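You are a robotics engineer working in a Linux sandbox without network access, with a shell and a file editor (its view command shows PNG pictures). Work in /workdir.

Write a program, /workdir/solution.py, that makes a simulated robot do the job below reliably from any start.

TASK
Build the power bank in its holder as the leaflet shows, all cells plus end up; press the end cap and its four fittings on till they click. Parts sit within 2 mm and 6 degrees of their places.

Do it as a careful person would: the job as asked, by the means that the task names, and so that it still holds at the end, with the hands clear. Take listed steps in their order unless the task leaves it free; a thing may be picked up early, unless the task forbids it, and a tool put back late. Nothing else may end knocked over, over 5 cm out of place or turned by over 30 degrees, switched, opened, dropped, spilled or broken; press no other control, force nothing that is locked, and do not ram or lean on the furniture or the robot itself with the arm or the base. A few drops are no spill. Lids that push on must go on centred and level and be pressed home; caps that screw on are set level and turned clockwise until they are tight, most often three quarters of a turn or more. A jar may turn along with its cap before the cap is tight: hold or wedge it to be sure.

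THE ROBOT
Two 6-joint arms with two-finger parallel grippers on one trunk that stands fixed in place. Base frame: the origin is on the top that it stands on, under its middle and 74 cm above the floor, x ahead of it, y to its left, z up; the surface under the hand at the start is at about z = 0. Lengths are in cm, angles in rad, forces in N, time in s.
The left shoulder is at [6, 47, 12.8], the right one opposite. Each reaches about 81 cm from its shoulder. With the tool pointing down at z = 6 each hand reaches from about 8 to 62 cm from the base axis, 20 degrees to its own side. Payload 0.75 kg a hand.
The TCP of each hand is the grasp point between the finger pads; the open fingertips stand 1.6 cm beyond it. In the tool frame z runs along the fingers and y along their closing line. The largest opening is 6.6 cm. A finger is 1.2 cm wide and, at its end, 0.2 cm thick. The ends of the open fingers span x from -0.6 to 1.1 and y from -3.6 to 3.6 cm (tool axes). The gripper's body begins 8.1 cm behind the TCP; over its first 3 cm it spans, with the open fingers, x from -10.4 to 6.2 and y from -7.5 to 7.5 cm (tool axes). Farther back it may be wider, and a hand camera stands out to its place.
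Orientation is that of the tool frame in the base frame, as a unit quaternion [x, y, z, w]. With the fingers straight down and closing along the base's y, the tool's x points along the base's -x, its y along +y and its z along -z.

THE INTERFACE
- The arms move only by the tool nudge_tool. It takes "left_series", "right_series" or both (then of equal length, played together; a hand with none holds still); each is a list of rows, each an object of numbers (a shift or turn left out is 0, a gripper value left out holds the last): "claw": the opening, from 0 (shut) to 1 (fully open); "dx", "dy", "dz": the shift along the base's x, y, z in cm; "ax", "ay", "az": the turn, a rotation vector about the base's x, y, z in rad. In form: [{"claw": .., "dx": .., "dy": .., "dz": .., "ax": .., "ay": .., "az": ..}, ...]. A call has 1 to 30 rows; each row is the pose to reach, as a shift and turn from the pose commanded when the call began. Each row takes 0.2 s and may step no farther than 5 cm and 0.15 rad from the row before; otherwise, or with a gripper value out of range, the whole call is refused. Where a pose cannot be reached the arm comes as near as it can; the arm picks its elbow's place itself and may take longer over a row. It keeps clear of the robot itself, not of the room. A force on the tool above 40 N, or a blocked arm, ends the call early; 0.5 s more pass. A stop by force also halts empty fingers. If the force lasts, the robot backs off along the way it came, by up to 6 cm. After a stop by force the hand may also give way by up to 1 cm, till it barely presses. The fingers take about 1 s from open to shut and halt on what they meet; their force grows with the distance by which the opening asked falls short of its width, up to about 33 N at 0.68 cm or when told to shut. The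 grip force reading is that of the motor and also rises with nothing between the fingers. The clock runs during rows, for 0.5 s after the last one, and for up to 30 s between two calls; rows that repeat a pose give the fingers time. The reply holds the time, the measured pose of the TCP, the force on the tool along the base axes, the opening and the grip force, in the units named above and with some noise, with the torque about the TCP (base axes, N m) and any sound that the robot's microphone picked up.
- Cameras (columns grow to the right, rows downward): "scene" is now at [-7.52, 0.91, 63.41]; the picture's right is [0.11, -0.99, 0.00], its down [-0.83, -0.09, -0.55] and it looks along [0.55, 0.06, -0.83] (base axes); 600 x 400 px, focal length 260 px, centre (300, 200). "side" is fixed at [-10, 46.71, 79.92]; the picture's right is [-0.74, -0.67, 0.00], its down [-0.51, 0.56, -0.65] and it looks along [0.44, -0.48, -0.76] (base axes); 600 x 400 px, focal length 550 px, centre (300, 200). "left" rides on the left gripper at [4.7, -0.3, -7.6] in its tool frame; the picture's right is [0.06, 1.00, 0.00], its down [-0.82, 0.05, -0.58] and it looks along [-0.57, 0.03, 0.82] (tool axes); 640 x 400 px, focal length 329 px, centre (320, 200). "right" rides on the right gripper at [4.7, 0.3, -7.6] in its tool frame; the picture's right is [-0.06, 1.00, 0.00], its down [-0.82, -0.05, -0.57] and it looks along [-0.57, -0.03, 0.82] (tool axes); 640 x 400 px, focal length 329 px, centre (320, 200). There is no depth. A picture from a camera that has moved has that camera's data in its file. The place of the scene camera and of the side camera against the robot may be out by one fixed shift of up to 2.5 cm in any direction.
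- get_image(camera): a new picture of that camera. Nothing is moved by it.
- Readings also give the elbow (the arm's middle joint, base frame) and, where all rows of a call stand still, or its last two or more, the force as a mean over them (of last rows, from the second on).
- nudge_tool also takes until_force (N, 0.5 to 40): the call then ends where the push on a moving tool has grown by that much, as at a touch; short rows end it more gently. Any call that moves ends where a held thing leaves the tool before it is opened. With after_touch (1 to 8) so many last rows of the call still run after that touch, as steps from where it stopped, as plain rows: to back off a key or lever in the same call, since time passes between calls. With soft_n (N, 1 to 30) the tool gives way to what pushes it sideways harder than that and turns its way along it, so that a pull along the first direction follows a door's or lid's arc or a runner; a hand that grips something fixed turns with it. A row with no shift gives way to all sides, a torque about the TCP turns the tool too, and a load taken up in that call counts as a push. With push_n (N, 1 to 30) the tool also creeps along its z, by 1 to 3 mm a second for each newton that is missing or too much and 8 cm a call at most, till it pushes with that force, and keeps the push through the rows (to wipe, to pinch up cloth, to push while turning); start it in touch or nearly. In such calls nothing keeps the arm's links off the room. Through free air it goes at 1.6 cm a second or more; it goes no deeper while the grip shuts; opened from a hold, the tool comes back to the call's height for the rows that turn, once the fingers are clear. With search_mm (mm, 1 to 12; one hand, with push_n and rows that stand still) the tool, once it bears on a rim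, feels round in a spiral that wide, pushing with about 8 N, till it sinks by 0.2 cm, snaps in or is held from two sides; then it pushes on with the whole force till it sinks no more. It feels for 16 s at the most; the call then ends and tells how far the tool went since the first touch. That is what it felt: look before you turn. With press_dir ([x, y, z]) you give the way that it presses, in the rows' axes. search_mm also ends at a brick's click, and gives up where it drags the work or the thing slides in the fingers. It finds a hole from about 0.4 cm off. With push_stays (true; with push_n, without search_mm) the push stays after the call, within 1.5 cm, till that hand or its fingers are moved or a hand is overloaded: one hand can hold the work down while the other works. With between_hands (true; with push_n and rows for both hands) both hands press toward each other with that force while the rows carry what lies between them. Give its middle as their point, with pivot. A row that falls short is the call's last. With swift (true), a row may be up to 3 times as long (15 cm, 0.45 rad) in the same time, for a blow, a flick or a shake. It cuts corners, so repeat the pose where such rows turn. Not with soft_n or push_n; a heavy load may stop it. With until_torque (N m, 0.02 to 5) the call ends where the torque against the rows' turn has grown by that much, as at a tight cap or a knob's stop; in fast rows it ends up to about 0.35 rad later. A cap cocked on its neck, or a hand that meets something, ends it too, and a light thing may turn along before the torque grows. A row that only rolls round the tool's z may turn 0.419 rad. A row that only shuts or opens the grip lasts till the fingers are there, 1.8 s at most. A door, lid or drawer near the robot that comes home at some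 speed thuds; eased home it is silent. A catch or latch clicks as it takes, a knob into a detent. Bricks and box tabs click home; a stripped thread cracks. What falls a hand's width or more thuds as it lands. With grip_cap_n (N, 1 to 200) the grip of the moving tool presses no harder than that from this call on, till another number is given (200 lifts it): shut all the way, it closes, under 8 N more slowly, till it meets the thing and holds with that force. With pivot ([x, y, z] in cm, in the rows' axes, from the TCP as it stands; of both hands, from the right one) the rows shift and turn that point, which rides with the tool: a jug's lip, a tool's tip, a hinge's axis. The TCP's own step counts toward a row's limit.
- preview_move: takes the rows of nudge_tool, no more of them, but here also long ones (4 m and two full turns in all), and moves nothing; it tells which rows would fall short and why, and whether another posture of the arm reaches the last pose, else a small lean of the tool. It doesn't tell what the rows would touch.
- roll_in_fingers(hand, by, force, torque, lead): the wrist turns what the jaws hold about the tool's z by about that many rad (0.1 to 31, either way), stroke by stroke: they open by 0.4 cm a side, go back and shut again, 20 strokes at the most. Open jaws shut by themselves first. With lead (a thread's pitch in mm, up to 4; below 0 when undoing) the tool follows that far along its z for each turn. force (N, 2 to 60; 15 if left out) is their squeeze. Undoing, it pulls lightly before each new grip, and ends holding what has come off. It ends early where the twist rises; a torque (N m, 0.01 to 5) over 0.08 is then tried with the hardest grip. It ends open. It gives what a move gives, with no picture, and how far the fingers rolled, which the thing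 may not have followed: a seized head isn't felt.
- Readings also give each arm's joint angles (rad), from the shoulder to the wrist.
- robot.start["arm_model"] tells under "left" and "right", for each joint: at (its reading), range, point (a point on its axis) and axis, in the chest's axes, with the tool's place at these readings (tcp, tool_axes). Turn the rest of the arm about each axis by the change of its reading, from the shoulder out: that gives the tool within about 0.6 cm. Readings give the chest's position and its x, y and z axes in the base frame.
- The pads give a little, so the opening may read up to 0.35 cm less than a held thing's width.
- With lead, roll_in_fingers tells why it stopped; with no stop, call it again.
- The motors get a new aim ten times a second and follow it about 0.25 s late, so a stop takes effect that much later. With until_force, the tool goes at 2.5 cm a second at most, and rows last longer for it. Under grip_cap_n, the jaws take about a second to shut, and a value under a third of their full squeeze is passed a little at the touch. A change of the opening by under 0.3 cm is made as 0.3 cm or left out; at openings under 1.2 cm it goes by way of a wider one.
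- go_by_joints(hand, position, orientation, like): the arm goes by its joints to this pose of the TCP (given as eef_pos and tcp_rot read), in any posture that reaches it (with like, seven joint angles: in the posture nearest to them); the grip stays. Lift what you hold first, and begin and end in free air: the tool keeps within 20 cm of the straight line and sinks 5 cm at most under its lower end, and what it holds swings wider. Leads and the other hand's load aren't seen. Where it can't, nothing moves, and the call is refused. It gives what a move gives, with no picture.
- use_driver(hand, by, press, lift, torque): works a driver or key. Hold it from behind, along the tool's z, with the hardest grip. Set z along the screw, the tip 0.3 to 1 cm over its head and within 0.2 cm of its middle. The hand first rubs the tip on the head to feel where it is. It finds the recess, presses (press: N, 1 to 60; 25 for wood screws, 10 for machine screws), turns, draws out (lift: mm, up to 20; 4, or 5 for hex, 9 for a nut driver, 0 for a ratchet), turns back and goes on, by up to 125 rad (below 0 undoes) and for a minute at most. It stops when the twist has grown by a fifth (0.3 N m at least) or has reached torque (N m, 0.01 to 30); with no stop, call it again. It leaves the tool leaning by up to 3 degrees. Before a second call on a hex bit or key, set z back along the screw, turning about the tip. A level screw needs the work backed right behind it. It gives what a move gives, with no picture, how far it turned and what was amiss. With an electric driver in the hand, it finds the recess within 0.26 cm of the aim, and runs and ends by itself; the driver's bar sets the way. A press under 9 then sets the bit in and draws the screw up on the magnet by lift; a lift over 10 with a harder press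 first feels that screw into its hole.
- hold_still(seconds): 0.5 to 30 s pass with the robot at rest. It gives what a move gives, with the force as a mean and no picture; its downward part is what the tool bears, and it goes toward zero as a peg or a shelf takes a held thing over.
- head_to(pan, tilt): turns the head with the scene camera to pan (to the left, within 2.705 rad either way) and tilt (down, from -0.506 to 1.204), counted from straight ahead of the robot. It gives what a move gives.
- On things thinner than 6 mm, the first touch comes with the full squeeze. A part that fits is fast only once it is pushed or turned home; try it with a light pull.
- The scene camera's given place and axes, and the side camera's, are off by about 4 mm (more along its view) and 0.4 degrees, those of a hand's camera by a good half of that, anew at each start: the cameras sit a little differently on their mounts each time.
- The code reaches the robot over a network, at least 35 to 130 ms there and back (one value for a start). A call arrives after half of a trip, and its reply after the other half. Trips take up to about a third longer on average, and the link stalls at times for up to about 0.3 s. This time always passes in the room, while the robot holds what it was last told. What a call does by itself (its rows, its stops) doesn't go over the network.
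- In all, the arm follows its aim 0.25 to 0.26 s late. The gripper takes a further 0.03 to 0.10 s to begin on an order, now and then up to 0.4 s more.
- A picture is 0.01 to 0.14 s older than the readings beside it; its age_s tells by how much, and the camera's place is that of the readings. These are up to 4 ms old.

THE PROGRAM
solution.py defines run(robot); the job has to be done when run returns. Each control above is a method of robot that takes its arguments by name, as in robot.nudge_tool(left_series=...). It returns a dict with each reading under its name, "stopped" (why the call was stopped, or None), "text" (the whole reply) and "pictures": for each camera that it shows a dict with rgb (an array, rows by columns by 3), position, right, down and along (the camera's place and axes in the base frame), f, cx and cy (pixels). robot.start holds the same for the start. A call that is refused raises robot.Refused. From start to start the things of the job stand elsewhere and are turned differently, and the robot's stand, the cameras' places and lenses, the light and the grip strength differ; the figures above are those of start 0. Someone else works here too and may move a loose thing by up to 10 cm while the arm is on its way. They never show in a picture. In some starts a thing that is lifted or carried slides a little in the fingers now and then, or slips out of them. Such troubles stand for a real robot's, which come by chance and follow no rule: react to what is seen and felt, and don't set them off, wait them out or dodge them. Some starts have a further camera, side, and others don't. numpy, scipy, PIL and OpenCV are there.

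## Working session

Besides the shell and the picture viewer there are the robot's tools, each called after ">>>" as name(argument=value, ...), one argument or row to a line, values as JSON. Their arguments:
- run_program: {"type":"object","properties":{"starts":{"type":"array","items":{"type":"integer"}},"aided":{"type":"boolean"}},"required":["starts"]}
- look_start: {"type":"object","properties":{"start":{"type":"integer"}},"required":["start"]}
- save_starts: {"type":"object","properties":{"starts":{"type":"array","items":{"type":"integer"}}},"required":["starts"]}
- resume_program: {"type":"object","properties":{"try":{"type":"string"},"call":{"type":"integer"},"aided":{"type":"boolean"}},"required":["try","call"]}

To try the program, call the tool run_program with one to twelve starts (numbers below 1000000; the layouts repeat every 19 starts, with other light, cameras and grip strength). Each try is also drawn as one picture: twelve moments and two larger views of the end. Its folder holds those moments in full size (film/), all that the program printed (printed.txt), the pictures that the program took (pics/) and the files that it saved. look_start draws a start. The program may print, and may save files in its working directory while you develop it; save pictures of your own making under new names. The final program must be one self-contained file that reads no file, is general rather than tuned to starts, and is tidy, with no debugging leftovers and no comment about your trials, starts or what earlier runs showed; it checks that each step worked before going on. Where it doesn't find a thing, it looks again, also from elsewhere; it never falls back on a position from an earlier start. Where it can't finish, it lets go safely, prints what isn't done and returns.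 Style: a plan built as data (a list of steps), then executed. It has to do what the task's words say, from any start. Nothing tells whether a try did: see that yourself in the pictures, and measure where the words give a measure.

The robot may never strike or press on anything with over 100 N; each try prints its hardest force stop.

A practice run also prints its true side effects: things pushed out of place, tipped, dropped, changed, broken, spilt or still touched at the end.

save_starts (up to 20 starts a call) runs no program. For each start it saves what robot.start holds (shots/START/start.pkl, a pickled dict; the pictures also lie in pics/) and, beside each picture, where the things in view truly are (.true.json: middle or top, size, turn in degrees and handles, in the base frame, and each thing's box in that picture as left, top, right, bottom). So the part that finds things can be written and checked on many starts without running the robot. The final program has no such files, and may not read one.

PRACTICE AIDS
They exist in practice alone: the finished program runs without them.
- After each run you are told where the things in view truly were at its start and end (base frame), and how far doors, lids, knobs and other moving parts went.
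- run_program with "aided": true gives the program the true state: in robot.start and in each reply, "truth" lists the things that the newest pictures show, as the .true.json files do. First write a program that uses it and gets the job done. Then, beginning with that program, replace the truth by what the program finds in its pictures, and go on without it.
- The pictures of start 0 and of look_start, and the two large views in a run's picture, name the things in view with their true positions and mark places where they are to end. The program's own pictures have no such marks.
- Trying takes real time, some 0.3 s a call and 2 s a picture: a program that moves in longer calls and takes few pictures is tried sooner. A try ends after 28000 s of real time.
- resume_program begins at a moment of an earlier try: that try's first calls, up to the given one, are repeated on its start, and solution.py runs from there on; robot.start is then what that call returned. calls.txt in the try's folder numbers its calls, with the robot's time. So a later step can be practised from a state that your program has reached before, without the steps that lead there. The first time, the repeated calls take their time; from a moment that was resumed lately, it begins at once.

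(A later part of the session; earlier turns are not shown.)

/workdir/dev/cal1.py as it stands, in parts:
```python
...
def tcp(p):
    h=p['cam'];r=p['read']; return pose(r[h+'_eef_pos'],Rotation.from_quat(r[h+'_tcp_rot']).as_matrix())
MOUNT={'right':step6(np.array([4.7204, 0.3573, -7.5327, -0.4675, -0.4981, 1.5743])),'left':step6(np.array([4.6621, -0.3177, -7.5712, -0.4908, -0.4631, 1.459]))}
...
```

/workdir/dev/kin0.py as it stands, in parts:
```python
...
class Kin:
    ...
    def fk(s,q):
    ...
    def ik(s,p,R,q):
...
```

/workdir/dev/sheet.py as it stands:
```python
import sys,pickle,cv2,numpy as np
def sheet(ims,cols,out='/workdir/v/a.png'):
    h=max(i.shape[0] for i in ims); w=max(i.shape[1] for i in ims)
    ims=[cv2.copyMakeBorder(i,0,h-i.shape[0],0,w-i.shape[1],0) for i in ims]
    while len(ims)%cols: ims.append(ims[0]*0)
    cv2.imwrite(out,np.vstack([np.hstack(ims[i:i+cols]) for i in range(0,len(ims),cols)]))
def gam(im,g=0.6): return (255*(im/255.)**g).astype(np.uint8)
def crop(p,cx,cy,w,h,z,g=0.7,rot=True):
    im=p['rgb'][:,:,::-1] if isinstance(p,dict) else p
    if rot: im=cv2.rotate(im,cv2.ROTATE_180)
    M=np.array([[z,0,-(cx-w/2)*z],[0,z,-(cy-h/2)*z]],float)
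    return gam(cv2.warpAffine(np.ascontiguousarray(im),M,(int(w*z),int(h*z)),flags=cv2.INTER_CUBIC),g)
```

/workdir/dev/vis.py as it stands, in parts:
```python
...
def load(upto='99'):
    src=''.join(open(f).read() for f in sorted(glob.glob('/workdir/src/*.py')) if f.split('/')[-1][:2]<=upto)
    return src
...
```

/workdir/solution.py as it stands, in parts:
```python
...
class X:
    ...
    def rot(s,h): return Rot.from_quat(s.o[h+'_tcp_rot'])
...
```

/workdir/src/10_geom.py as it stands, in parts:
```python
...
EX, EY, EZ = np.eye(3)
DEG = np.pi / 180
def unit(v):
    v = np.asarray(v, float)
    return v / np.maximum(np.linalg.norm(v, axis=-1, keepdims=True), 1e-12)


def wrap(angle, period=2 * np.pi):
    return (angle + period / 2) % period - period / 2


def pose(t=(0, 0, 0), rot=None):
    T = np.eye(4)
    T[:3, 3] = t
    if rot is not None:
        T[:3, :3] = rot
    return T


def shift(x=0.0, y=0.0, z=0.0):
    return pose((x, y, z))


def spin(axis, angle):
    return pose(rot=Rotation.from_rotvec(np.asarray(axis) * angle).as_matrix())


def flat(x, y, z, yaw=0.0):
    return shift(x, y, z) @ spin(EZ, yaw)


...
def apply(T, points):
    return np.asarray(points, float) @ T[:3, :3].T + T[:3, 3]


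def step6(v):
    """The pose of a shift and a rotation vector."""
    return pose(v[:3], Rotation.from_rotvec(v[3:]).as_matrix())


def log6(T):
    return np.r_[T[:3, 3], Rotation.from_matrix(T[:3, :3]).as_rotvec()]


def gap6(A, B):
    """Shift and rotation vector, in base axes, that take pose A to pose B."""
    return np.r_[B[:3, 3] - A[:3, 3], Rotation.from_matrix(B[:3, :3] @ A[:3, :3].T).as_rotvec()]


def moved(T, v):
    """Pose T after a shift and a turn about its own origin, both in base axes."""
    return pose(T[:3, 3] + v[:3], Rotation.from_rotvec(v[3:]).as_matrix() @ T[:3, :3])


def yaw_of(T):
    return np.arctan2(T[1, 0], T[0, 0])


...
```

```bash
cd /workdir; ls start0/pics shots/0 shots/0/pics v; ls runs/002_start7/pics; head -c 2500 shots/0/pics/*scene*.true.json; cat runs/010_start0/calls.txt | head
```

```text
shots/0:
pics
start.pkl

shots/0/pics:
000_left.json
000_left.png
000_left.true.json
000_right.json
000_right.png
000_right.true.json
000_scene.json
000_scene.png
000_scene.true.json
000_side.json
000_side.png
000_side.true.json

start0/pics:
000_left.json
000_left.png
000_right.json
000_right.png
000_scene.json
000_scene.png
000_side.json
000_side.png

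v:
a.png
all.txt
b.png
c.png
side0.png
side1.png
side2.png
000_left.json
000_left.png
000_right.json
000_right.png
000_scene.json
000_scene.png
000_side.json
000_side.png
004_right.json
004_right.png
007_right.json
007_right.png
009_right.json
009_right.png
011_right.json
011_right.png
014_right.json
014_right.png
016_right.json
016_right.png
020_scene.json
020_scene.png
{"time_s": 0.0, "things": [{"name": "purple cell", "centre": [17.3, 20.2, 0.9], "size": [1.8, 1.8, 6.5], "yaw": 93.0, "tilt": 90, "foot_top_z": [-0.1, 2.0], "box": [223, 237, 235, 263]}, {"name": "purple cell", "centre": [6.2, 8.7, 3.3], "size": [1.8, 1.8, 6.5], "yaw": -2.0, "tilt": 0, "foot_top_z": [0.0, 6.5], "box": [258, 290, 269, 305]}, {"name": "purple cell", "centre": [22.1, 12.0, 3.6], "size": [1.8, 1.8, 6.5], "yaw": 53.0, "tilt": 0, "foot_top_z": [0.3, 6.8], "box": [257, 223, 267, 241]}, {"name": "purple cell", "centre": [53.1, 27.0, 0.9], "size": [1.8, 1.8, 6.5], "yaw": -90.0, "tilt": 90, "foot_top_z": [-0.4, 2.2], "box": [232, 140, 242, 158]}, {"name": "purple cell", "centre": [32.0, 16.0, 3.9], "size": [1.8, 1.8, 6.5], "yaw": -90.0, "tilt": 0, "foot_top_z": [0.6, 7.1], "box": [250, 189, 259, 206]}, {"name": "purple cell", "centre": [32.0, 11.8, 3.9], "size": [1.8, 1.8, 6.5], "yaw": -90.0, "tilt": 0, "foot_top_z": [0.6, 7.1], "box": [266, 191, 274, 207]}, {"name": "orange cell spacer", "centre": [33.1, 31.6, 1.0], "size": [12.6, 2.4, 1.4], "yaw": -105.0, "tilt": 0, "foot_top_z": [0.3, 1.7], "box": [185, 186, 226, 207]}, {"name": "contact strip", "centre": [45.8, 23.5, 1.1], "size": [11.2, 1.1, 0.3], "yaw": -92.0, "tilt": 0, "foot_top_z": [1.0, 1.3], "box": [225, 162, 260, 169]}, {"name": "green charge board", "centre": [39.8, 7.5, 1.4], "size": [11.8, 2.0, 0.8], "yaw": -88.0, "tilt": 0, "foot_top_z":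 [1.0, 1.8], "box": [270, 181, 309, 189]}, {"name": "charge gauge", "centre": [45.8, 7.5, 1.3], "size": [2.0, 1.2, 0.6], "yaw": -90.0, "tilt": 0, "foot_top_z": [1.0, 1.6]}, {"name": "blue aluminium sleeve", "centre": [42.8, -7.0, 3.8], "size": [13.1, 2.9, 7.1], "yaw": -66.0, "tilt": 0, "foot_top_z": [0.3, 7.4], "box": [316, 160, 362, 192]}, {"name": "white end cap", "centre": [37.8, -21.5, 1.5], "size": [13.1, 2.9, 1.0], "yaw": -90.0, "tilt": 0, "foot_top_z": [1.0, 2.0], "box": [364, 192, 411, 206]}, {"name": "rubber port cover", "centre": [20.4, 4.5, 0.9], "size": [1.7, 1.0, 1.1], "yaw": -1.0, "tilt": 90, "foot_top_z": [0.0, 1.7]}, {"name": "rubber port cover", "centre": [17.5, -0.7, 0.6], "size": [1.7, 1.0, 1.1], "yaw": -4.0, "tilt": 0, "foot_top_z": [0.0, 1.1]}, {"name": "red power button", "centre": [27.9, -20.4, 0.9], "size": [1.2, 1.2, 1.2], "yaw": -126.0, "tilt": 0, "foot_top_z": [0.3, 1.5]}, {"name": "yellow torch lens", "centre": [23.5, -3.5, 0.9], "size": [1.2, 1.2, 1.2], "yaw": -32.0, "tilt": 0, "foot_top_z": [0.3, 1.5]}]}1 4.4 s nudge_tool
2 5.2 s nudge_tool
3 6.1 s nudge_tool
4 7.1 s nudge_tool
5 8.2 s nudge_tool
6 9.2 s nudge_tool
7 10.3 s nudge_tool
8 11.3 s nudge_tool
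9 12.4 s nudge_tool
10 13.5 s nudge_tool
```

View /workdir/start0/pics/000_scene.png

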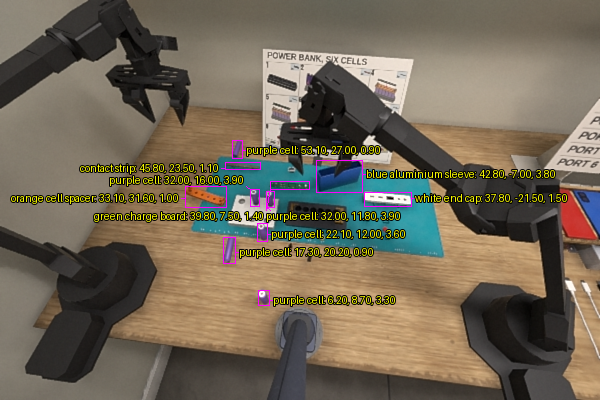

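```bash
cd /workdir; cat > /tmp/a.py <<'E'
import sys; sys.path.insert(0,'/workdir/dev')
from sheet import *
import glob
for f in sorted(glob.glob('runs/002_start7/pics/0*_right.png')): print(f)
d=pickle.load(open('runs/003_start7/log.pkl','rb')); P=d['pics']
for i,p in enumerate(P): print(i,p['cam'],p['tag'],np.round(p['position'],1),np.round(p['along'],2))
ims=[cv2.rotate(cv2.imread(f),cv2.ROTATE_180) for f in sorted(glob.glob('runs/002_start7/pics/0*_right.png'))[1:]]
sheet(ims,2)
E
python3 /tmp/a.py
```

```text
runs/002_start7/pics/000_right.png
runs/002_start7/pics/004_right.png
runs/002_start7/pics/007_right.png
runs/002_start7/pics/009_right.png
runs/002_start7/pics/011_right.png
runs/002_start7/pics/014_right.png
runs/002_start7/pics/016_right.png
0 right holder [24.9 -1.9 19.3] [ 0.58 -0.03 -0.82]
1 right holder [28.  -1.7 17.1] [ 0.43 -0.03 -0.9 ]
2 right holder [26.4 -4.  13.8] [ 0.56 -0.05 -0.82]
3 right holder [19.8 -1.4 15.3] [ 0.82 -0.04 -0.58]
4 right holder [26.2 -5.4 19.4] [ 0.42  0.39 -0.82]
5 right holder [30.  -7.  19.5] [ 0.01  0.57 -0.82]
6 right holder [ 30.1 -13.2  14.8] [ 0.    0.85 -0.52]
7 right cap [ 35.1 -21.3  19.4] [ 0.42 -0.03 -0.9 ]
8 right cap [ 30.2 -21.4  13.4] [ 0.76 -0.03 -0.65]
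9 right sleeve [ 42.8 -21.5  21.4] [ 0.42 -0.03 -0.9 ]
10 right red [ 20.5 -26.2  10.7] [ 0.82 -0.03 -0.57]
11 right yellow [ 17.8 -14.1  11.1] [ 0.82 -0.03 -0.57]
12 right cover [ 11.8 -16.9  10.6] [ 0.82 -0.03 -0.57]
13 right cover [ 18.7 -26.3   9.7] [ 0.01  0.91 -0.42]
14 right cover [ 15.2 -17.2  12.5] [ 0.58 -0.03 -0.81]
15 left board [34.   7.7 18.5] [ 0.58  0.03 -0.82]
16 left board [34.6 10.  11.6] [ 0.63  0.04 -0.77]
17 left board [34.7  5.1 12.7] [ 0.65  0.03 -0.76]
18 left gauge [40.7  7.5 12.5] [ 0.65  0.03 -0.76]
19 left strip [36.  23.8 18.8] [ 0.56  0.04 -0.83]
20 left spacer [33.8 24.8 14.2] [ 0.56  0.04 -0.83]
21 left spacer [37.  24.9 15.7] [ 0.35  0.03 -0.94]
22 left rack [24.7 15.1 21.6] [ 0.58  0.03 -0.82]
```

View /workdir/v/a.png

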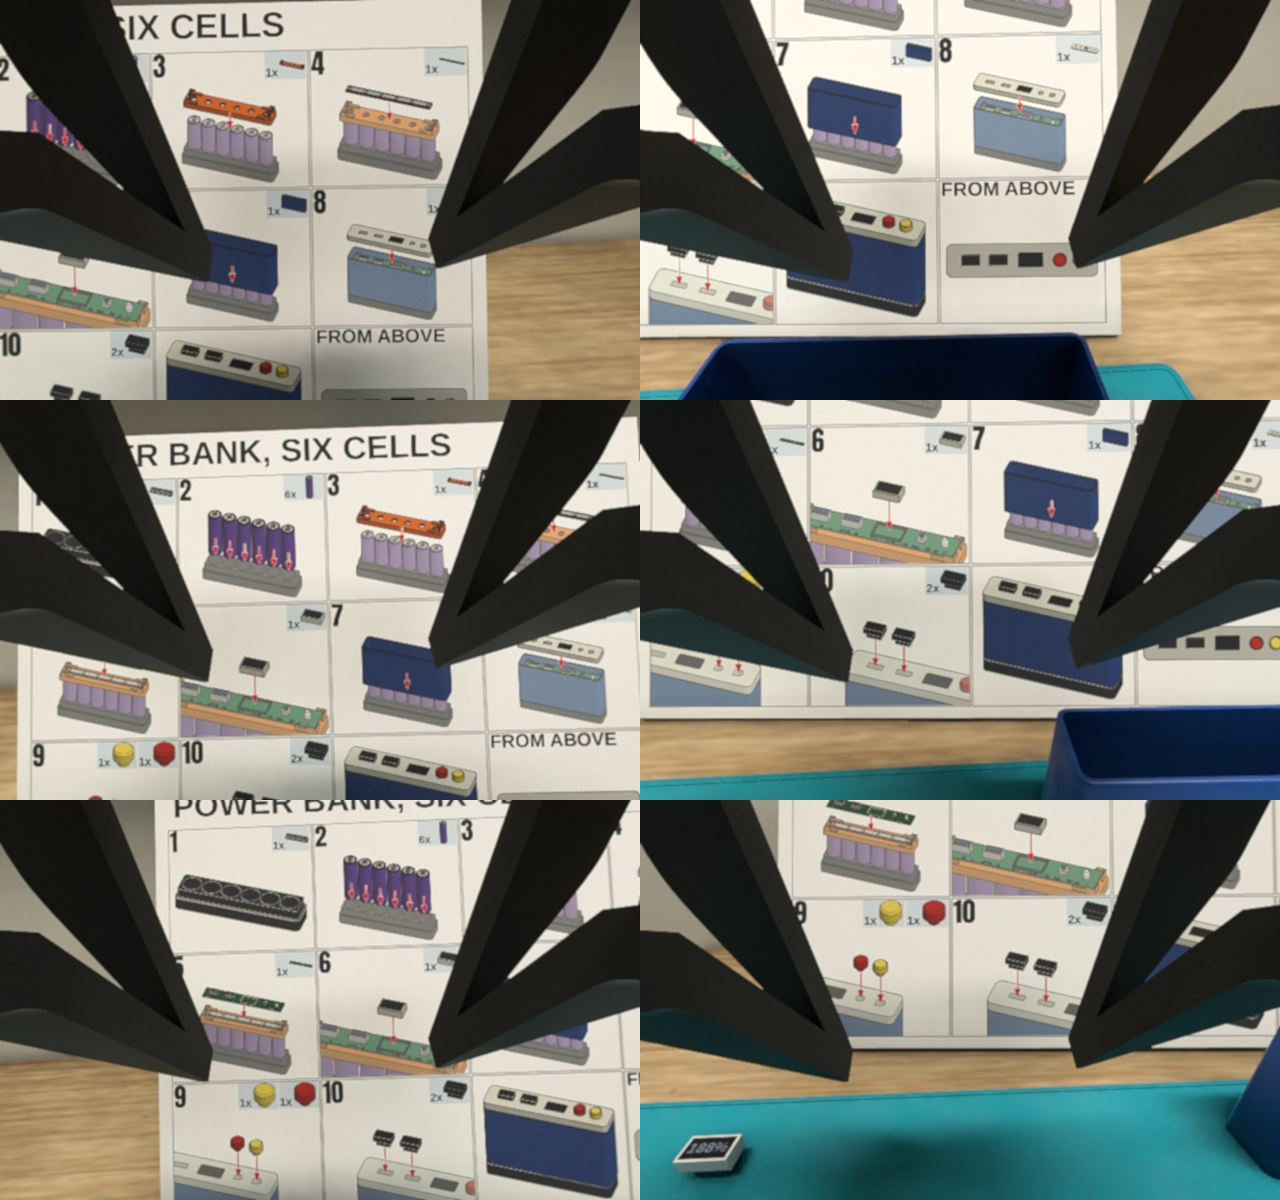

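```bash
cd /workdir; cat > /tmp/a.py <<'E'
import sys; sys.path.insert(0,'/workdir/dev')
from sheet import *
d=pickle.load(open('runs/003_start7/log.pkl','rb')); P=d['pics']
ims=[crop(P[i],320,220,640,360,1.2,0.75) for i in (7,8,15,16,17,19,20,21)]
sheet(ims,2)
E
python3 /tmp/a.py
```

```text
(no output)
```

View /workdir/v/a.png

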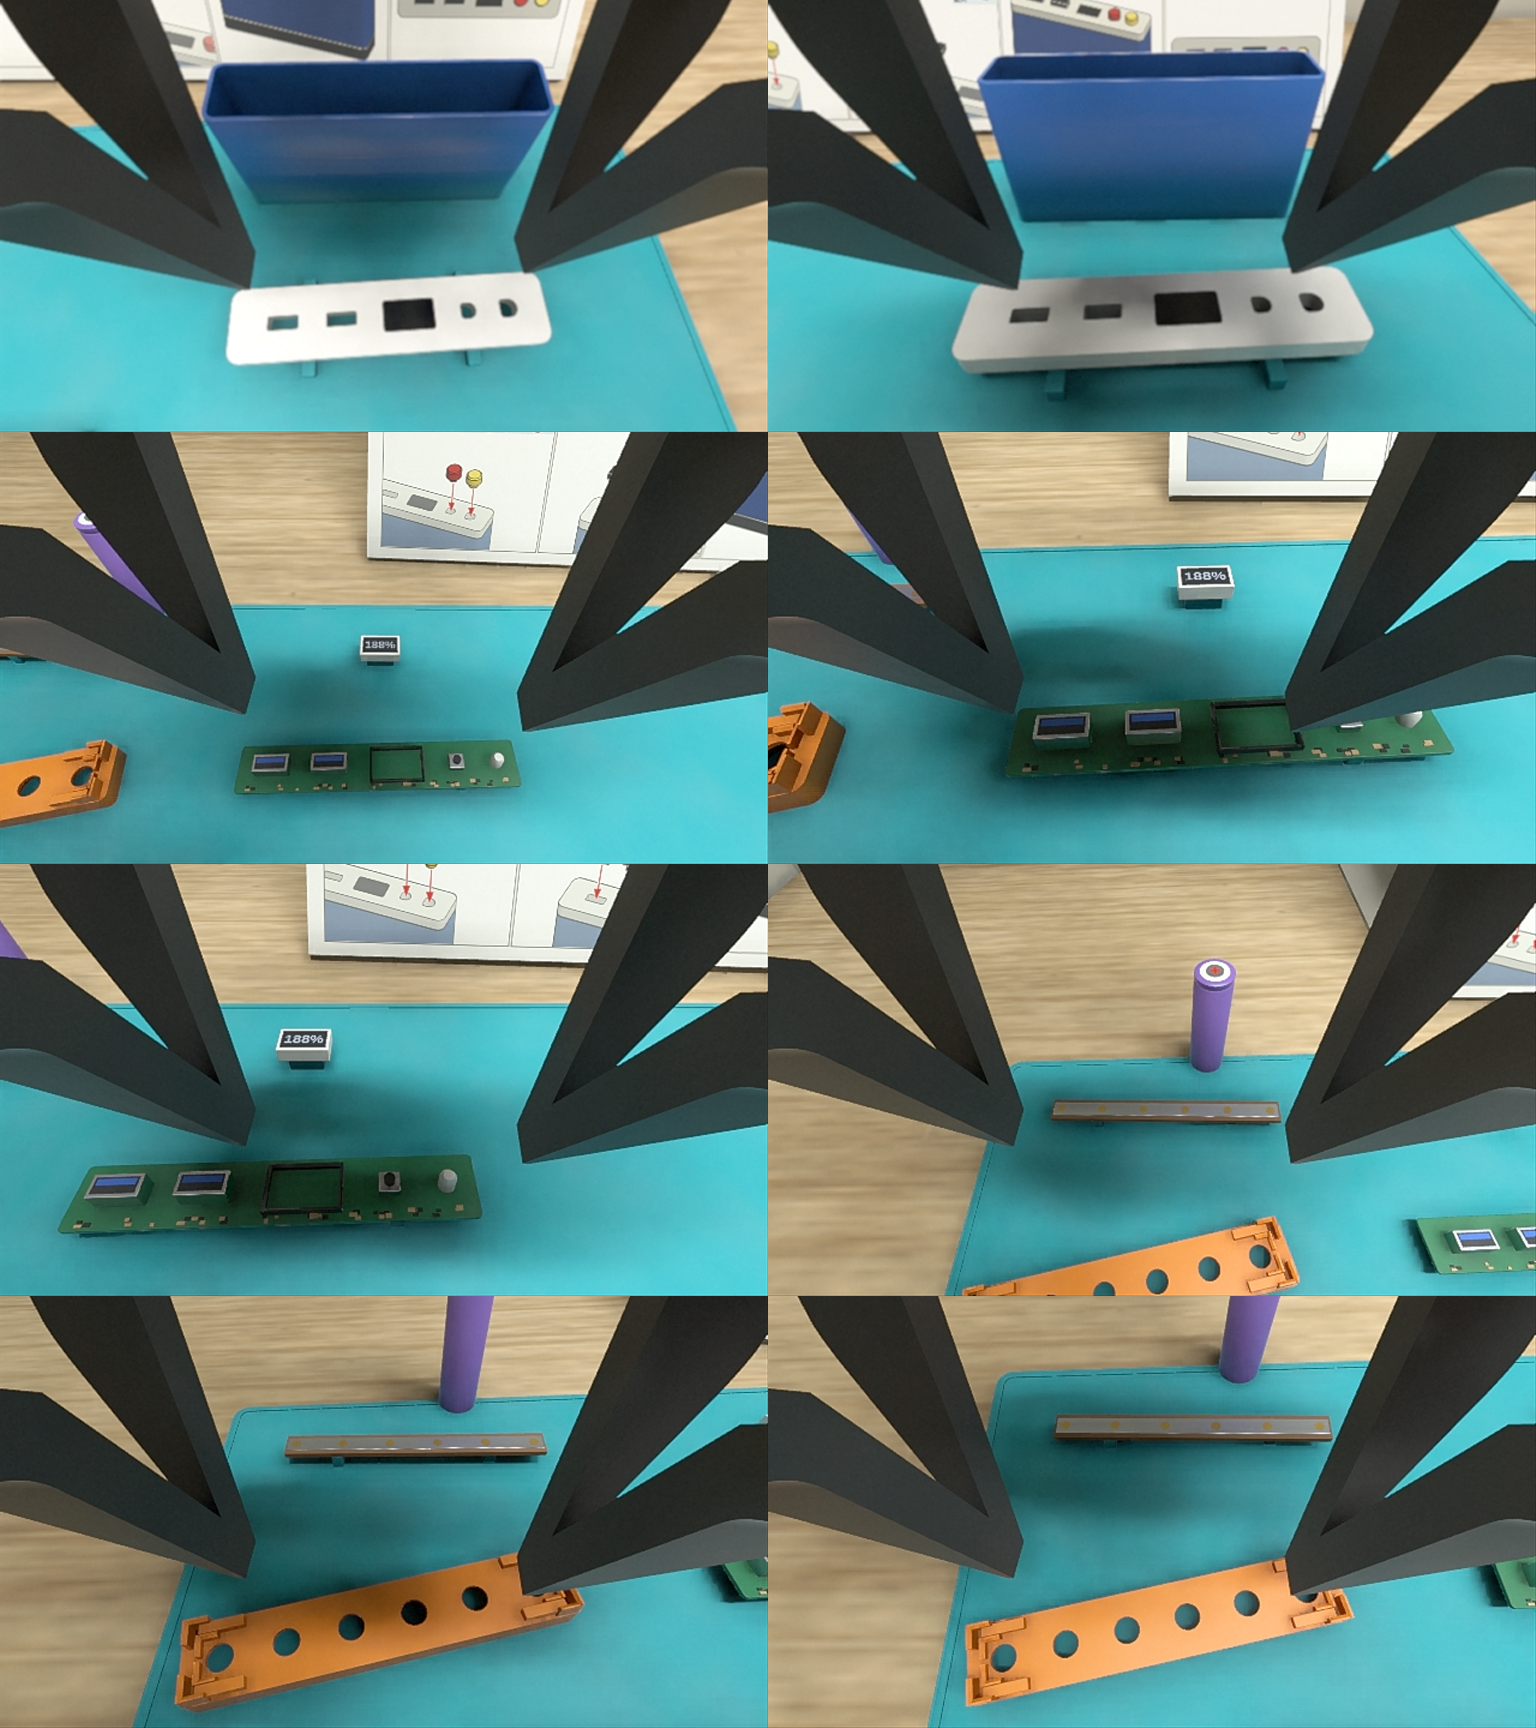

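```bash
cd /workdir; cat dev/cal2.py dev/fing.py; cat > /tmp/a.py <<'E'
import sys; sys.path.insert(0,'/workdir/dev')
from cal1 import *
d=pickle.load(open('runs/004_start0/log.pkl','rb')); P=d['pics']
Q=pickle.load(open('dev/poses0.pkl','rb'))
print(type(Q), len(Q))
for i,p in enumerate(P):
    h=p['cam']; T=tcp(p)
    print(i,h,p['tag'],T[:3,3],np.round(log6(T@inv(spin(EY,np.pi)))[3:]/DEG))
print(d['start']['arm_model'])
E
python3 /tmp/a.py
```

```text
from cal1 import *
exec(open('dev/bundle.py').read())
import cal1
D.update(br_x=7.45,br_y=2.35,br_t=0.8,br_lx=2.1,pitch=2.05,up_l=12.75,up_w=2.5)
d=pickle.load(open('runs/004_start0/log.pkl','rb')); P=d['pics']
S=scene0(); V=[]
for i in list(range(6,20))+[42,43,44,45]:
    v=mkview(P[i],0.23*(P[i]['cam']=='right')); locate(v,S,S[:2]); V.append(v)
fr=[Free([v],v.T,1,3) for v in V]+[Free([S[1]],S[1].T,(0.1,0.1,0),(0,0,1))]
keys=[k for k in D if k not in('floor','contact','rack_r','plate_l','fl_h')]
for sp in ((5,4,3,3),(2.5,2,2,2)):
    bundle([(v,b) for v in V for b in S[:2]],fr,S,dict(holder=holder_shape,base=base_shape),keys,sp)
print(fr[-1].x)

W=[]
for i in range(20,38):
    v=mkview(P[i],0.23); locate(v,S,S[:2]); W.append(v)
    A=v.read@inv(MOUNT['right']);B=v.T@inv(MOUNT['right'])
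    g=gap6(A,B); print(i,A[:3,3],'tcp err',g[:3],g[3:]/DEG,np.array(P[i]['read']['right_joint angles'])[[0,1,3,4,5,6]])
pickle.dump([(v.p['cam'],v.p['read'],v.read,v.T) for v in V+W],open('dev/poses0.pkl','wb'))
from vis import *
exec(load('40'))
from scipy.optimize import least_squares
d=pickle.load(open('runs/004_start0/log.pkl','rb')); P=d['pics']
def tcp(p):
    h=p['cam'];r=p['read']; return pose(r[h+'_eef_pos'],Rotation.from_quat(r[h+'_tcp_rot']).as_matrix())
for h in ('right','left'):
    M=np.array([log6(inv(tcp(p))@View(p).T) for p in P if p['cam']==h]); print(h,M.mean(0).round(4).tolist(),M.std(0).round(4).tolist())
    if h=='right': Mr=step6(M.mean(0))
# silhouette points
def scan(im,p0,p1):
    n=200; t=np.linspace(0,1,n)[:,None]; uv=(np.array(p0)*(1-t)+np.array(p1)*t).astype(np.float32)
    v=cv2.remap(im,uv[None,:,0],uv[None,:,1],cv2.INTER_LINEAR)[0].mean(1)
    g=gaussian_filter1d(v,4,order=1); return uv[g.argmin()]
f=329;c=np.array([319.5,199.5])
def proj(p):
    q=apply(inv(Mr),p); return q[...,:2]/q[...,2:]*f+c
# vertices: outF,inF,inB,backRoot,outRoot ; y is offset outward
X0=np.array([[.6,.2,1.6],[.6,0,1.6],[-.5,0,1.6],[-1.5,.1,-3.5],[2,1.8,-3.5]],float)
def V(X,w,s): return np.c_[X[:,0],s*(w/2+X[:,1]),X[:,2]]
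X=X0.copy()
def unpack(x):
    X=x[:15].reshape(5,3).copy(); X[3,2]=-3.5;X[4,2]=-3.5; X[0,2]=X[1,2]=X[2,2]; X[1,1]=X[2,1]; return X
x=np.r_[X0.ravel(),0]
for span in (25,12,6,3,3):
    obs=[]
    X=unpack(x)
    for p in P[:5]:
        w=p['read']['right_width']; im=p['rgb'].astype(np.float32)
        for s in (-1,1):
            uv=proj(V(X,w,s)+[0,x[15],0])
            for (a,b,ts) in ((0,4,np.linspace(.04,.4,8)),(1,2,(.2,.4,.6,.8)),(2,3,np.linspace(.05,.7,8)),(0,1,(.3,.5,.7))):
                for t in ts:
                    q=uv[a]*(1-t)+uv[b]*t; n=unit((uv[b]-uv[a])[::-1]*(1,-1))
                    if n@(uv[[3,4,2]].mean(0)-q)<0: n=-n
                    if not(5<q[0]<635 and 5<q[1]<395): continue
                    obs.append((w,s,a,b,scan(im,q-n*span,q+n*span)))
    def res(x):
        X=unpack(x); r=[]
        for w,s,a,b,q in obs:
            uv=proj(V(X,w,s)+[0,x[15],0]); n=unit((uv[b]-uv[a])[::-1]*(1,-1)); r.append(n@(q-uv[a]))
        return np.r_[r,(x[:15]-X0.ravel())*0.3]
    o=least_squares(res,x,loss='cauchy',f_scale=span/4); x=o.x
    print(span,np.median(np.abs(o.fun)).round(2),unpack(x).round(3).tolist(),x[15].round(3))
<class 'list'> 36
0 right finger [  8.09 -14.2   10.07] [ 1.  1. 90.]
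1 right finger [  8.07 -14.2   10.02] [ 1.  1. 90.]
2 right finger [  8.06 -14.24   9.99] [ 1.  1. 90.]
3 right finger [  8.06 -14.27   9.95] [ 1.  1. 90.]
4 right finger [  8.04 -14.28   9.91] [ 1.  1. 90.]
5 right finger [  8.04 -14.28   9.9 ] [ 1.  1. 90.]
6 right holder [29.32 -1.91 11.89] [ 0. -0.  0.]
7 right holder [31.77 -1.9   9.88] [ 0. 15. -0.]
8 right holder [25.48 -1.83  9.49] [ -1. -25.   1.]
9 right holder [27.84 -3.18 10.29] [ 2. -8. 30.]
10 right holder [29.33 -3.17 13.85] [ 1.  1. 60.]
11 right holder [30.14 -3.29 13.78] [ 1.  2. 90.]
12 right holder [30.17 -6.93 11.55] [ 16. -12.  89.]
13 right holder [31.22 -2.86 13.81] [  2.   2. 134.]
14 right holder [31.43 -1.78 12.9 ] [  2.   4. 180.]
15 right holder [28.61 -1.82  9.22] [  21.   -6. -179.]
16 right holder [30.2  -3.63 14.21] [ 1.  3. 90.]
17 right holder [27.61 -1.67 16.43] [-1.  0.  0.]
18 right holder [28.82 -0.68 14.31] [  1.  -1. -40.]
19 right holder [25.92 -1.3  21.76] [-1.  1. -0.]
20 right hyst [30.76 -3.3  11.51] [ 1.  0. 30.]
21 right hyst [29.03 -3.29 10.1 ] [-0.  2. 30.]
22 right hyst [27.01 -3.2   9.97] [-1.  2. 30.]
23 right hyst [28.74 -3.36 10.95] [ 0.  1. 30.]
24 right hyst [28.96 -1.48 11.35] [ 1.  0. 30.]
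25 right hyst [28.76 -3.14  9.89] [-1.  2. 30.]
26 right hyst [28.79 -5.19 10.  ] [-0.  2. 30.]
27 right hyst [28.94 -3.47 11.43] [ 1.  0. 30.]
28 right hyst [28.93 -3.45 12.99] [ 0.  1. 30.]
29 right hyst [28.94 -3.3  11.83] [ 1.  0. 30.]
30 right hyst [28.94 -3.28 10.09] [ 1.  0. 30.]
31 right hyst [28.86 -3.39 11.17] [ 0.  1. 30.]
32 right hyst [28.79 -3.39 11.54] [ 1.  1. 30.]
33 right hyst [28.77 -3.2  10.01] [-1.  1. 30.]
34 right hyst [28.94 -3.3  10.  ] [-0.  2. 30.]
35 right hyst [28.7  -3.34 11.54] [ 1.  0. 30.]
36 right hyst [28.82 -3.36 11.56] [ 1.  1. 31.]
37 right hyst [28.85 -3.34 11.48] [ 1.  0. 30.]
38 right far [ 38.54 -21.91  10.3 ] [ 1. 10. -0.]
39 right far [ 28.07 -20.15  17.35] [ 1.  1. 45.]
40 right far [ 24.92 -15.45  17.86] [ 1.  1. 90.]
41 right far [ 17.37 -12.99  18.72] [-0.  2. 45.]
42 left holder [30.15  6.78 14.73] [ -8.  -7. -89.]
43 left holder [27.07  7.69 12.66] [-10. -17. -60.]
44 left holder [30.08  9.67 12.92] [-20. -19. -88.]
45 left holder [33.02  7.01 14.3 ] [ -17.   -8. -118.]
46 left far [25.72 14.27 20.01] [ 0. -0. -0.]
47 left far [35.68 20.13 19.97] [ 0. -0.  0.]
48 left far [28.21 17.39 19.29] [  0.   1. -59.]
49 left far [35.02 27.9  16.63] [ -1.   2. -90.]
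{'left': {'at': [0.41085, -0.06493, 0.0, 1.52821, -0.0007, 1.68808, 0.40858], 'range': [[-3.05433, 3.05433], [-1.81514, 1.22173], [0.0, 0.0], [0.03491, 3.10669], [-3.05433, 3.05433], [-1.8326, 2.19911], [-3.05433, 3.05433]], 'point': [[6.0, 47.0, -4.8], [6.0, 47.0, 0.0], [6.0, 47.0, 0.0], [9.66, 45.4, 30.33], [27.89, 37.46, 32.47], [37.01, 33.49, 33.55], [36.92, 33.54, 23.07]], 'axis': [[0.0, 0.0, -1.0], [0.3994, 0.9168, 0.0], [0.0, 0.0, 0.0], [0.3994, 0.9168, 0.0], [-0.9115, 0.3971, -0.1073], [0.3994, 0.9168, 0.0006], [0.0086, -0.0044, 1.0]], 'slides': [False, False, False, False, False, False, False], 'tcp': [36.84, 33.58, 13.57], 'tool_axes': [[-1.0, 0.0014, 0.0079], [0.0014, 1.0, 0.0044], [-0.0079, 0.0044, -1.0]]}, 'right': {'at': [1.10567, 0.65886, 0.0, 0.59271, 0.0007, 1.90607, 1.10427], 'range': [[-3.05433, 3.05433], [-1.81514, 1.22173], [0.0, 0.0], [0.03491, 3.10669], [-3.05433, 3.05433], [-1.8326, 2.19911], [-3.05433, 3.05433]], 'point': [[6.0, -47.0, -4.8], [6.0, -47.0, 0.0], [6.0, -47.0, 0.0], [16.35, -26.38, 20.08], [24.87, -9.4, 26.35], [29.13, -0.92, 29.49], [29.05, -1.06, 19.02]], 'axis': [[0.0, 0.0, 1.0], [-0.8938, 0.4486, 0.0], [0.0, 0.0, 0.0], [-0.8938, 0.4486, 0.0], [0.4259, 0.8486, 0.3138], [-0.8939, 0.4483, 0.0007], [-0.0078, -0.014, -0.9999]], 'slides': [False, False, False, False, False, False, False], 'tcp': [28.98, -1.2, 9.52], 'tool_axes': [[-1.0, -0.0008, 0.007], [-0.0009, 0.9999, -0.014], [-0.007, -0.014, -0.9999]]}}
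```

```bash
cd /workdir; cat > dev/cal3.py <<'E'
from cal1 import *
from kin0 import Kin,J
from scipy.optimize import least_squares
d=pickle.load(open('runs/004_start0/log.pkl','rb')); P=d['pics']
Q=pickle.load(open('dev/poses0.pkl','rb'))
for h,rd,A,B in Q[:18]:
    g=gap6(A,B); print(h,A[:3,3],g[:3],g[3:]/DEG)
K=Kin(d['start'],'right')
R=[(rd,A,B) for h,rd,A,B in Q if h=='right']
M=MOUNT['right']
def pre(rd,A):
    T=A@inv(M); q=np.array(rd['right_joint angles'])[J]
    q=K.ik(T[:3,3],T[:3,:3],q); return T,q
W=[pre(rd,A)+(B,) for rd,A,B in R]
def torque(q):
    # gravity lever of each joint: wrist/hand mass and forearm mass
    p,Rm,Jm=K.fk(q); c=p-Rm[:,2]*12
    Jv=Jm[:3]+np.cross(Jm[3:].T,c-p).T
    return -Jv[2]/50
def model(x,T,q,mode):
    dq=x[:6]*DEG
    if mode>=2: dq=dq+x[18:24]*DEG*torque(q)
    p0,R0,_=K.fk(q); p1,R1,_=K.fk(q+dq)
    Tt=pose(T[:3,3]+p1-p0,R1@R0.T@T[:3,:3])
    G=step6(np.r_[x[6:9],x[9:12]*DEG]); G=flat(30,0,0)@G@flat(-30,0,0)
    return G@Tt@M@step6(np.r_[x[12:15],x[15:18]*DEG])
for mode,sig in ((0,np.r_[[1e-3]*6,[1]*3,[2]*3,[.3]*3,[.3]*3,[1e-3]*6]),(1,np.r_[[2]*6,[1]*3,[.5]*3,[.3]*3,[.3]*3,[1e-3]*6]),(2,np.r_[[2]*6,[1]*3,[.5]*3,[.3]*3,[.3]*3,[2]*6])):
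    def res(x):
        r=[gap6(model(x,T,q,mode)@inv(M),B@inv(M)) for T,q,B in W]
        return np.r_[(np.array(r)/np.r_[[.03]*3,[.1*DEG]*3]).ravel(),x/sig]
    o=least_squares(res,np.zeros(24),loss='soft_l1'); r=o.fun[:-24].reshape(-1,6)*np.r_[[.03]*3,[.1]*3]
    print(mode,'rms',r.std(0),o.x)
print(r[:16])
E
cd /workdir && python3 dev/cal3.py
```

```text
right [24.53 -1.63 19.41] [-0.15 -0.02 -0.03] [-0.18 -1.57  0.95]
right [29.09 -1.58 18.37] [-0.15 -0.04 -0.14] [-0.3  -1.42  0.79]
right [17.97 -1.47 14.34] [-0.14  0.06  0.15] [ 0.1  -1.26  1.37]
right [22.64 -5.81 17.01] [-0.02 -0.02 -0.  ] [-0.03 -1.58  1.28]
right [26.76 -7.1  21.39] [0.07 0.03 0.  ] [-0.12 -1.65  0.92]
right [29.95 -7.9  21.35] [0.15 0.16 0.07] [-0.22 -1.42  0.84]
right [ 30.12 -13.73  17.23] [0.2  0.15 0.04] [-0.52 -1.4   1.27]
right [34.52 -6.2  21.3 ] [0.17 0.35 0.12] [-0.33 -1.15  0.79]
right [36.21 -1.76 20.33] [-0.09  0.46  0.2 ] [-0.38 -1.54  0.74]
right [31.37 -1.49 17.63] [-0.15  0.55  0.28] [-0.22 -1.49  1.15]
right [30.17 -8.02 21.89] [0.15 0.14 0.06] [-0.23 -1.42  0.79]
right [22.9  -1.23 24.01] [-0.18 -0.03 -0.06] [-0.09 -1.61  0.73]
right [25.17  2.51 21.81] [-0.33  0.07 -0.05] [-0.19 -1.7   0.78]
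right [21.2  -0.81 29.33] [-0.2   0.   -0.03] [-0.02 -1.62  0.39]
left [29.95 12.59 21.41] [0.42 0.83 0.25] [ 0.64  1.83 -1.39]
left [23.42 13.47 18.34] [0.24 0.83 0.24] [ 1.08  1.35 -1.  ]
left [29.85 17.05 17.8 ] [0.35 0.76 0.14] [ 0.28  1.55 -1.61]
left [36.07 12.73 20.36] [0.57 0.69 0.21] [ 0.42  1.9  -1.69]
0 rms [0.07 0.07 0.09 0.09 0.09 0.18] [-0.   -0.   -0.   -0.   -0.   -0.    0.38  0.15 -0.15 -0.23 -1.52  1.   -0.14  0.09 -0.22 -0.06  0.09  0.04  0.    0.    0.    0.    0.    0.  ]
1 rms [0.02 0.01 0.01 0.03 0.08 0.02] [ 0.49  0.09 -0.27 -1.62 -0.29 -0.3  -0.14  0.08 -0.05  0.07  0.09 -0.01 -0.18 -0.   -0.06 -0.06  0.08  0.06  0.    0.    0.    0.    0.    0.  ]
2 rms [0.01 0.01 0.01 0.03 0.08 0.02] [ 0.49  0.11 -0.29 -1.62 -0.29 -0.31 -0.14  0.08  0.01  0.1   0.07 -0.01 -0.18 -0.02 -0.04 -0.05  0.08  0.06  0.    0.01  0.03  0.52  0.63  0.  ]
[[ 0.    0.    0.03 -0.03  0.05 -0.01]
 [ 0.03 -0.01 -0.   -0.02  0.17  0.01]
 [ 0.02 -0.    0.02 -0.02  0.24 -0.05]
 [-0.01 -0.01  0.    0.04 -0.04  0.05]
 [-0.01 -0.01  0.01  0.05 -0.15  0.03]
 [ 0.01 -0.    0.    0.01  0.03 -0.03]
 [-0.02  0.01  0.01 -0.09  0.03  0.02]
 [ 0.03  0.01 -0.01  0.01  0.28 -0.02]
 [-0.01  0.01  0.02  0.01 -0.06 -0.05]
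 [-0.02 -0.02  0.01 -0.   -0.05 -0.01]
 [ 0.01 -0.03 -0.    0.01  0.03 -0.04]
 [-0.02 -0.    0.    0.    0.02  0.  ]
 [-0.01  0.01 -0.01 -0.01 -0.01 -0.03]
 [-0.02  0.03  0.02  0.   -0.01 -0.03]
 [ 0.02 -0.01 -0.01  0.04 -0.09 -0.  ]
 [-0.   -0.01 -0.01 -0.01 -0.04  0.  ]]
```

```bash
cd /workdir
python3 - <<'E'
import re
s=open('/workdir/src/10_geom.py').read()
s=s.replace('''def spin(axis, angle):
    return pose(rot=Rotation.from_rotvec(np.asarray(axis) * angle).as_matrix())
''','''def turn(vector):
    return cv2.Rodrigues(np.asarray(vector, float))[0]


def turn_vector(rot):
    axis = np.array([rot[2, 1] - rot[1, 2], rot[0, 2] - rot[2, 0], rot[1, 0] - rot[0, 1]]) / 2
    sine, cosine = np.linalg.norm(axis), (np.trace(rot) - 1) / 2
    if cosine < -0.9:
        return Rotation.from_matrix(rot).as_rotvec()
    return axis * (np.arctan2(sine, cosine) / max(sine, 1e-12))


def spin(axis, angle):
    return pose(rot=turn(np.asarray(axis) * angle))
''')
s=s.replace("pose(v[:3], Rotation.from_rotvec(v[3:]).as_matrix())","pose(v[:3], turn(v[3:]))")
s=s.replace("Rotation.from_matrix(T[:3, :3]).as_rotvec()","turn_vector(T[:3, :3])")
s=s.replace("Rotation.from_matrix(B[:3, :3] @ A[:3, :3].T).as_rotvec()","turn_vector(B[:3, :3] @ A[:3, :3].T)")
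s=s.replace("Rotation.from_rotvec(v[3:]).as_matrix() @ T[:3, :3]","turn(v[3:]) @ T[:3, :3]")
s=s.replace('''def yaw_of(T):''','''def raised(T, height):
    return shift(z=height) @ T


def tool_pose(point, heading, lean=0.0):
    """The tool with its camera looking toward `heading`, and its fingers leaning that way by `lean`."""
    return pose(point) @ spin(EZ, heading) @ spin(EY, np.pi - lean)


def yaw_of(T):''')
open('/workdir/src/10_geom.py','w').write(s)
E
cat > src/50_arm.py <<'E'
# ---------------------------------------------------------------- the arms

class Chain:
    """The kinematics of one arm, with the errors of its joint readings."""

    JOINTS = [0, 1, 3, 4, 5, 6]
    UNSURE = np.r_[[2.5 * DEG] * 6, [0.6 * DEG] * 4, [0.5] * 3, [0.4 * DEG] * 3]

    def __init__(self, model, chest):
        self.at, self.range, points, axes = (np.array(model[key], float)[self.JOINTS]
                                             for key in ('at', 'range', 'point', 'axis'))
        self.points, self.axes = apply(chest, points), unit(axes) @ chest[:3, :3].T
        self.home = chest @ pose(model['tcp'], Rotation.from_matrix(np.array(model['tool_axes']).T).as_matrix())
        self.shoulder = self.points[1]
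        self.errors = np.zeros(len(self.UNSURE))

    def nominal(self, q):
        """The tool's pose, its Jacobian and the places of the joints, if the readings were true."""
        R, t, axes, points = np.eye(3), np.zeros(3), [], []
        for axis, point, angle in zip(self.axes, self.points, q - self.at):
            axes.append(R @ axis)
            points.append(R @ point + t)
            R = R @ turn(axis * angle)
            t = points[-1] - R @ point
        T, axes, points = pose(t, R) @ self.home, np.array(axes), np.array(points)
        return T, np.vstack([np.cross(axes, T[:3, 3] - points).T, axes.T]), points

    def bent(self, q, errors=None):
        """The same with the errors: offsets of the joints, their sag under gravity and a shift of the whole arm."""
        errors = self.errors if errors is None else errors
        T, J, _ = self.nominal(q)
        lever = (J[2] - 12 * np.cross(J[3:].T, T[:3, 2])[:, 2]) / 50
        T, J, points = self.nominal(q + errors[:6] + np.r_[0, errors[6:10], 0] * lever)
        return step6(errors[10:]) @ T, J, points

    def tool(self, q):
        return self.bent(q)[0]

    def solve(self, T, q, model=None):
        """The joints near q that bring the tool to T, or None."""
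        for _ in range(20):
            now, J, _ = (model or self.bent)(q)
            dq = np.linalg.solve(J + 1e-9 * np.eye(6), gap6(now, T))
            size = np.abs(dq).max()
            q = q + dq * min(1.0, 0.5 / max(size, 1e-9))
            if size < 2e-5:
                return q
        return None

    def posture(self, T):
        """The joints for T with the elbow up and the wrist bent down, or None if a joint would be near its end."""
        wrist = T[:3, 3] - 20 * T[:3, 2] - self.shoulder
        if np.linalg.norm(wrist) > 59.0:
            return None
        q = self.at.copy()
        before = self.points[4] - self.shoulder
        q[0] = wrap(q[0] + (np.arctan2(wrist[1], wrist[0]) - np.arctan2(before[1], before[0])) * self.axes[0, 2])
        q[1:5] = 0.4, 1.1, 0.0, 1.5
        _, J, _ = now = self.nominal(q)
        spun = now[0][:3, :3].T @ T[:3, :3]
        q[5] += np.arctan2(spun[1, 0] - spun[0, 1], spun[0, 0] + spun[1, 1]) * np.sign(J[3:, 5] @ now[0][:3, 2])
        q = self.solve(T, q)
        if q is None:
            return None
        q[5] = wrap(q[5])
        usable = (q > self.range[:, 0] + 0.06).all() and (q < self.range[:, 1] - 0.06).all()
        return q if usable and q[2] > 0.55 and q[4] > 0.3 and abs(q[3]) < 1.7 else None


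class Arm:
    """Moves one arm.  A joint stays behind its aim by its friction band, so each aim is set that far ahead."""

    BAND = np.array([2.2, 14.0, 6.0, 3.5, 7.0, 3.5]) * 1e-3

    def __init__(self, robot, side):
        self.robot, self.side = robot, side
        start = robot.start
        chest = pose(start['chest position'], Rotation.from_matrix(np.array(start['chest axes']).T).as_matrix())
        self.chain = Chain(start['arm_model'][side], chest)
        self.band, self.slack = self.BAND.copy(), np.zeros(6)
        self.take(start)

    def take(self, reply):
        self.reply = reply
        self.read = pose(reply[self.side + '_eef_pos'], Rotation.from_quat(reply[self.side + '_tcp_rot']).as_matrix())
        q = np.array(reply[self.side + '_joint angles'])[Chain.JOINTS]
        exact = self.chain.solve(self.read, q, self.chain.nominal)
        self.q = q if exact is None else exact
        self.width = reply[self.side + '_width']

    @property
    def T(self):
        return self.chain.tool(self.q)

    def send(self, rows, claw=None, **how):
        series = [dict(zip(('dx', 'dy', 'dz', 'ax', 'ay', 'az'), map(float, row))) for row in rows]
        if claw is not None:
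            series = [dict(row, claw=float(np.clip(claw, 0, 1))) for row in series]
        self.take(self.robot.nudge_tool(**{self.side + '_series': series}, **how))
        return self.reply

    def follow(self, path, **how):
        """Runs through a list of joint angles."""
        origin, before, rows = self.chain.tool(self.q + self.slack), self.q, []
        for q in path:
            self.slack = np.where(np.abs(q - before) > 3e-4, np.sign(q - before) * self.band, self.slack)
            rows.append(gap6(origin, self.chain.tool(q + self.slack)))
            before = q
        return self.send(rows, **how)

    def line(self, T, cm=1.0, rad=0.06):
        """The joint angles along the straight way to T."""
        gap = gap6(self.T, T)
        n = int(np.ceil(max(np.linalg.norm(gap[:3]) / cm, np.linalg.norm(gap[3:]) / rad, 0.5)))
        path, start = [self.q], self.T
        for k in range(1, n + 1):
            path.append(self.chain.solve(moved(start, gap * k / n), path[-1]))
        return path[1:]

    def swing(self, goal, **how):
        """Goes to these joint angles, all joints in step."""
        while True:
            gaps = np.abs(self.chain.nominal((self.q + goal) / 2)[1] * (goal - self.q))
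            n = int(np.ceil(max(np.linalg.norm(gaps[:3].sum(1)) / 2.6, np.linalg.norm(gaps[3:].sum(1)) / 0.095, 1)))
            path = [self.q + (goal - self.q) * k / n for k in range(1, n + 1)]
            self.follow(path[:30], **how)
            if n <= 30:
                return
E
cat > dev/build.sh <<'E'
#!/bin/sh
# usage: build.sh [experiment.py]  -> solution.py
cd /workdir
python3 - "$@" <<'P'
import glob,sys
fs=sorted(glob.glob('src/*.py'))
if len(sys.argv)>1: fs=[f for f in fs if f[4:6]<(sys.argv[2] if len(sys.argv)>2 else '99')]+[sys.argv[1]]
open('solution.py','w').write('\n\n\n'.join(open(f).read().strip('\n') for f in fs)+'\n')
compile(open('solution.py').read(),'solution.py','exec')
P
E
chmod +x dev/build.sh
cat > dev/x_servo.py <<'E'
import pickle
np.set_printoptions(precision=2,suppress=True,linewidth=200)
def run(robot):
    arms={s:Arm(robot,s) for s in ('left','right')}
    rng=np.random.default_rng(0); log=[]
    def park(a):
        sg=1 if a.side=='left' else -1
        a.swing(a.chain.posture(tool_pose((26,sg*40,22),0)))
    park(arms['right'])
    for a in arms.values():
        sg=1 if a.side=='left' else -1
        for k in range(7):
            T=tool_pose((rng.uniform(20,31),rng.uniform(-5,5),12),-sg*np.pi/2,15*DEG)
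            a.swing(a.chain.posture(raised(T,4)))
            out=[]
            for h in (2.5,1.8,1.3,0.9,0.5,0.1,-0.4,-1):
                q0=a.q; s0=a.slack; path=a.line(raised(T,h),0.7)
                a.follow(path)
                log.append((a.side,k,h,q0,path[-1],a.q,s0,a.slack,gap6(raised(T,h),a.T),a.reply[a.side+'_force'],a.reply[a.side+'_moment']))
        park(a)
    print(a.reply['text'])
    pickle.dump(log,open('log.pkl','wb'))
E
dev/build.sh dev/x_servo.py && python3 - <<'E'
import pickle,time
exec(open('/workdir/solution.py').read())
class R: start=pickle.load(open('/workdir/shots/0/start.pkl','rb'))
for s in ('left','right'):
    a=Arm(R,s); sg=1 if s=='left' else -1
    print(a.q, np.array(R.start[s+'_joint angles']))
    t=time.time()
    for T in (tool_pose((26,sg*40,22),0),tool_pose((30,-5*sg,16),-sg*np.pi/2,15*DEG),tool_pose((30,-5*sg,16),sg*np.pi/2,0),tool_pose((20,20*sg,3),0,-45*DEG),tool_pose((20,20*sg,3),1,45*DEG)):
        print(a.chain.posture(T))
    print(time.time()-t)
E
```

```text
[ 0.41 -0.06  1.53 -0.    1.69  0.41] [ 0.41 -0.07  0.    1.53  0.    1.69  0.41]
[ 0.34 -0.49  2.06  0.    1.57  0.34]
[ 1.1   0.64  0.86  0.12  1.41 -0.48]
None
[0.77 0.41 1.93 0.52 1.45 0.53]
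[ 1.41  0.42  1.91 -0.5   1.46  2.63]
0.006739377975463867
[ 1.11  0.66  0.6  -0.    1.9   1.11] [1.1  0.66 0.   0.59 0.   1.91 1.1 ]
[ 0.34 -0.49  2.06  0.    1.57  0.34]
[ 1.1   0.64  0.87  0.12  1.4  -0.48]
None
[0.76 0.41 1.93 0.52 1.45 0.53]
None
0.007678508758544922
```

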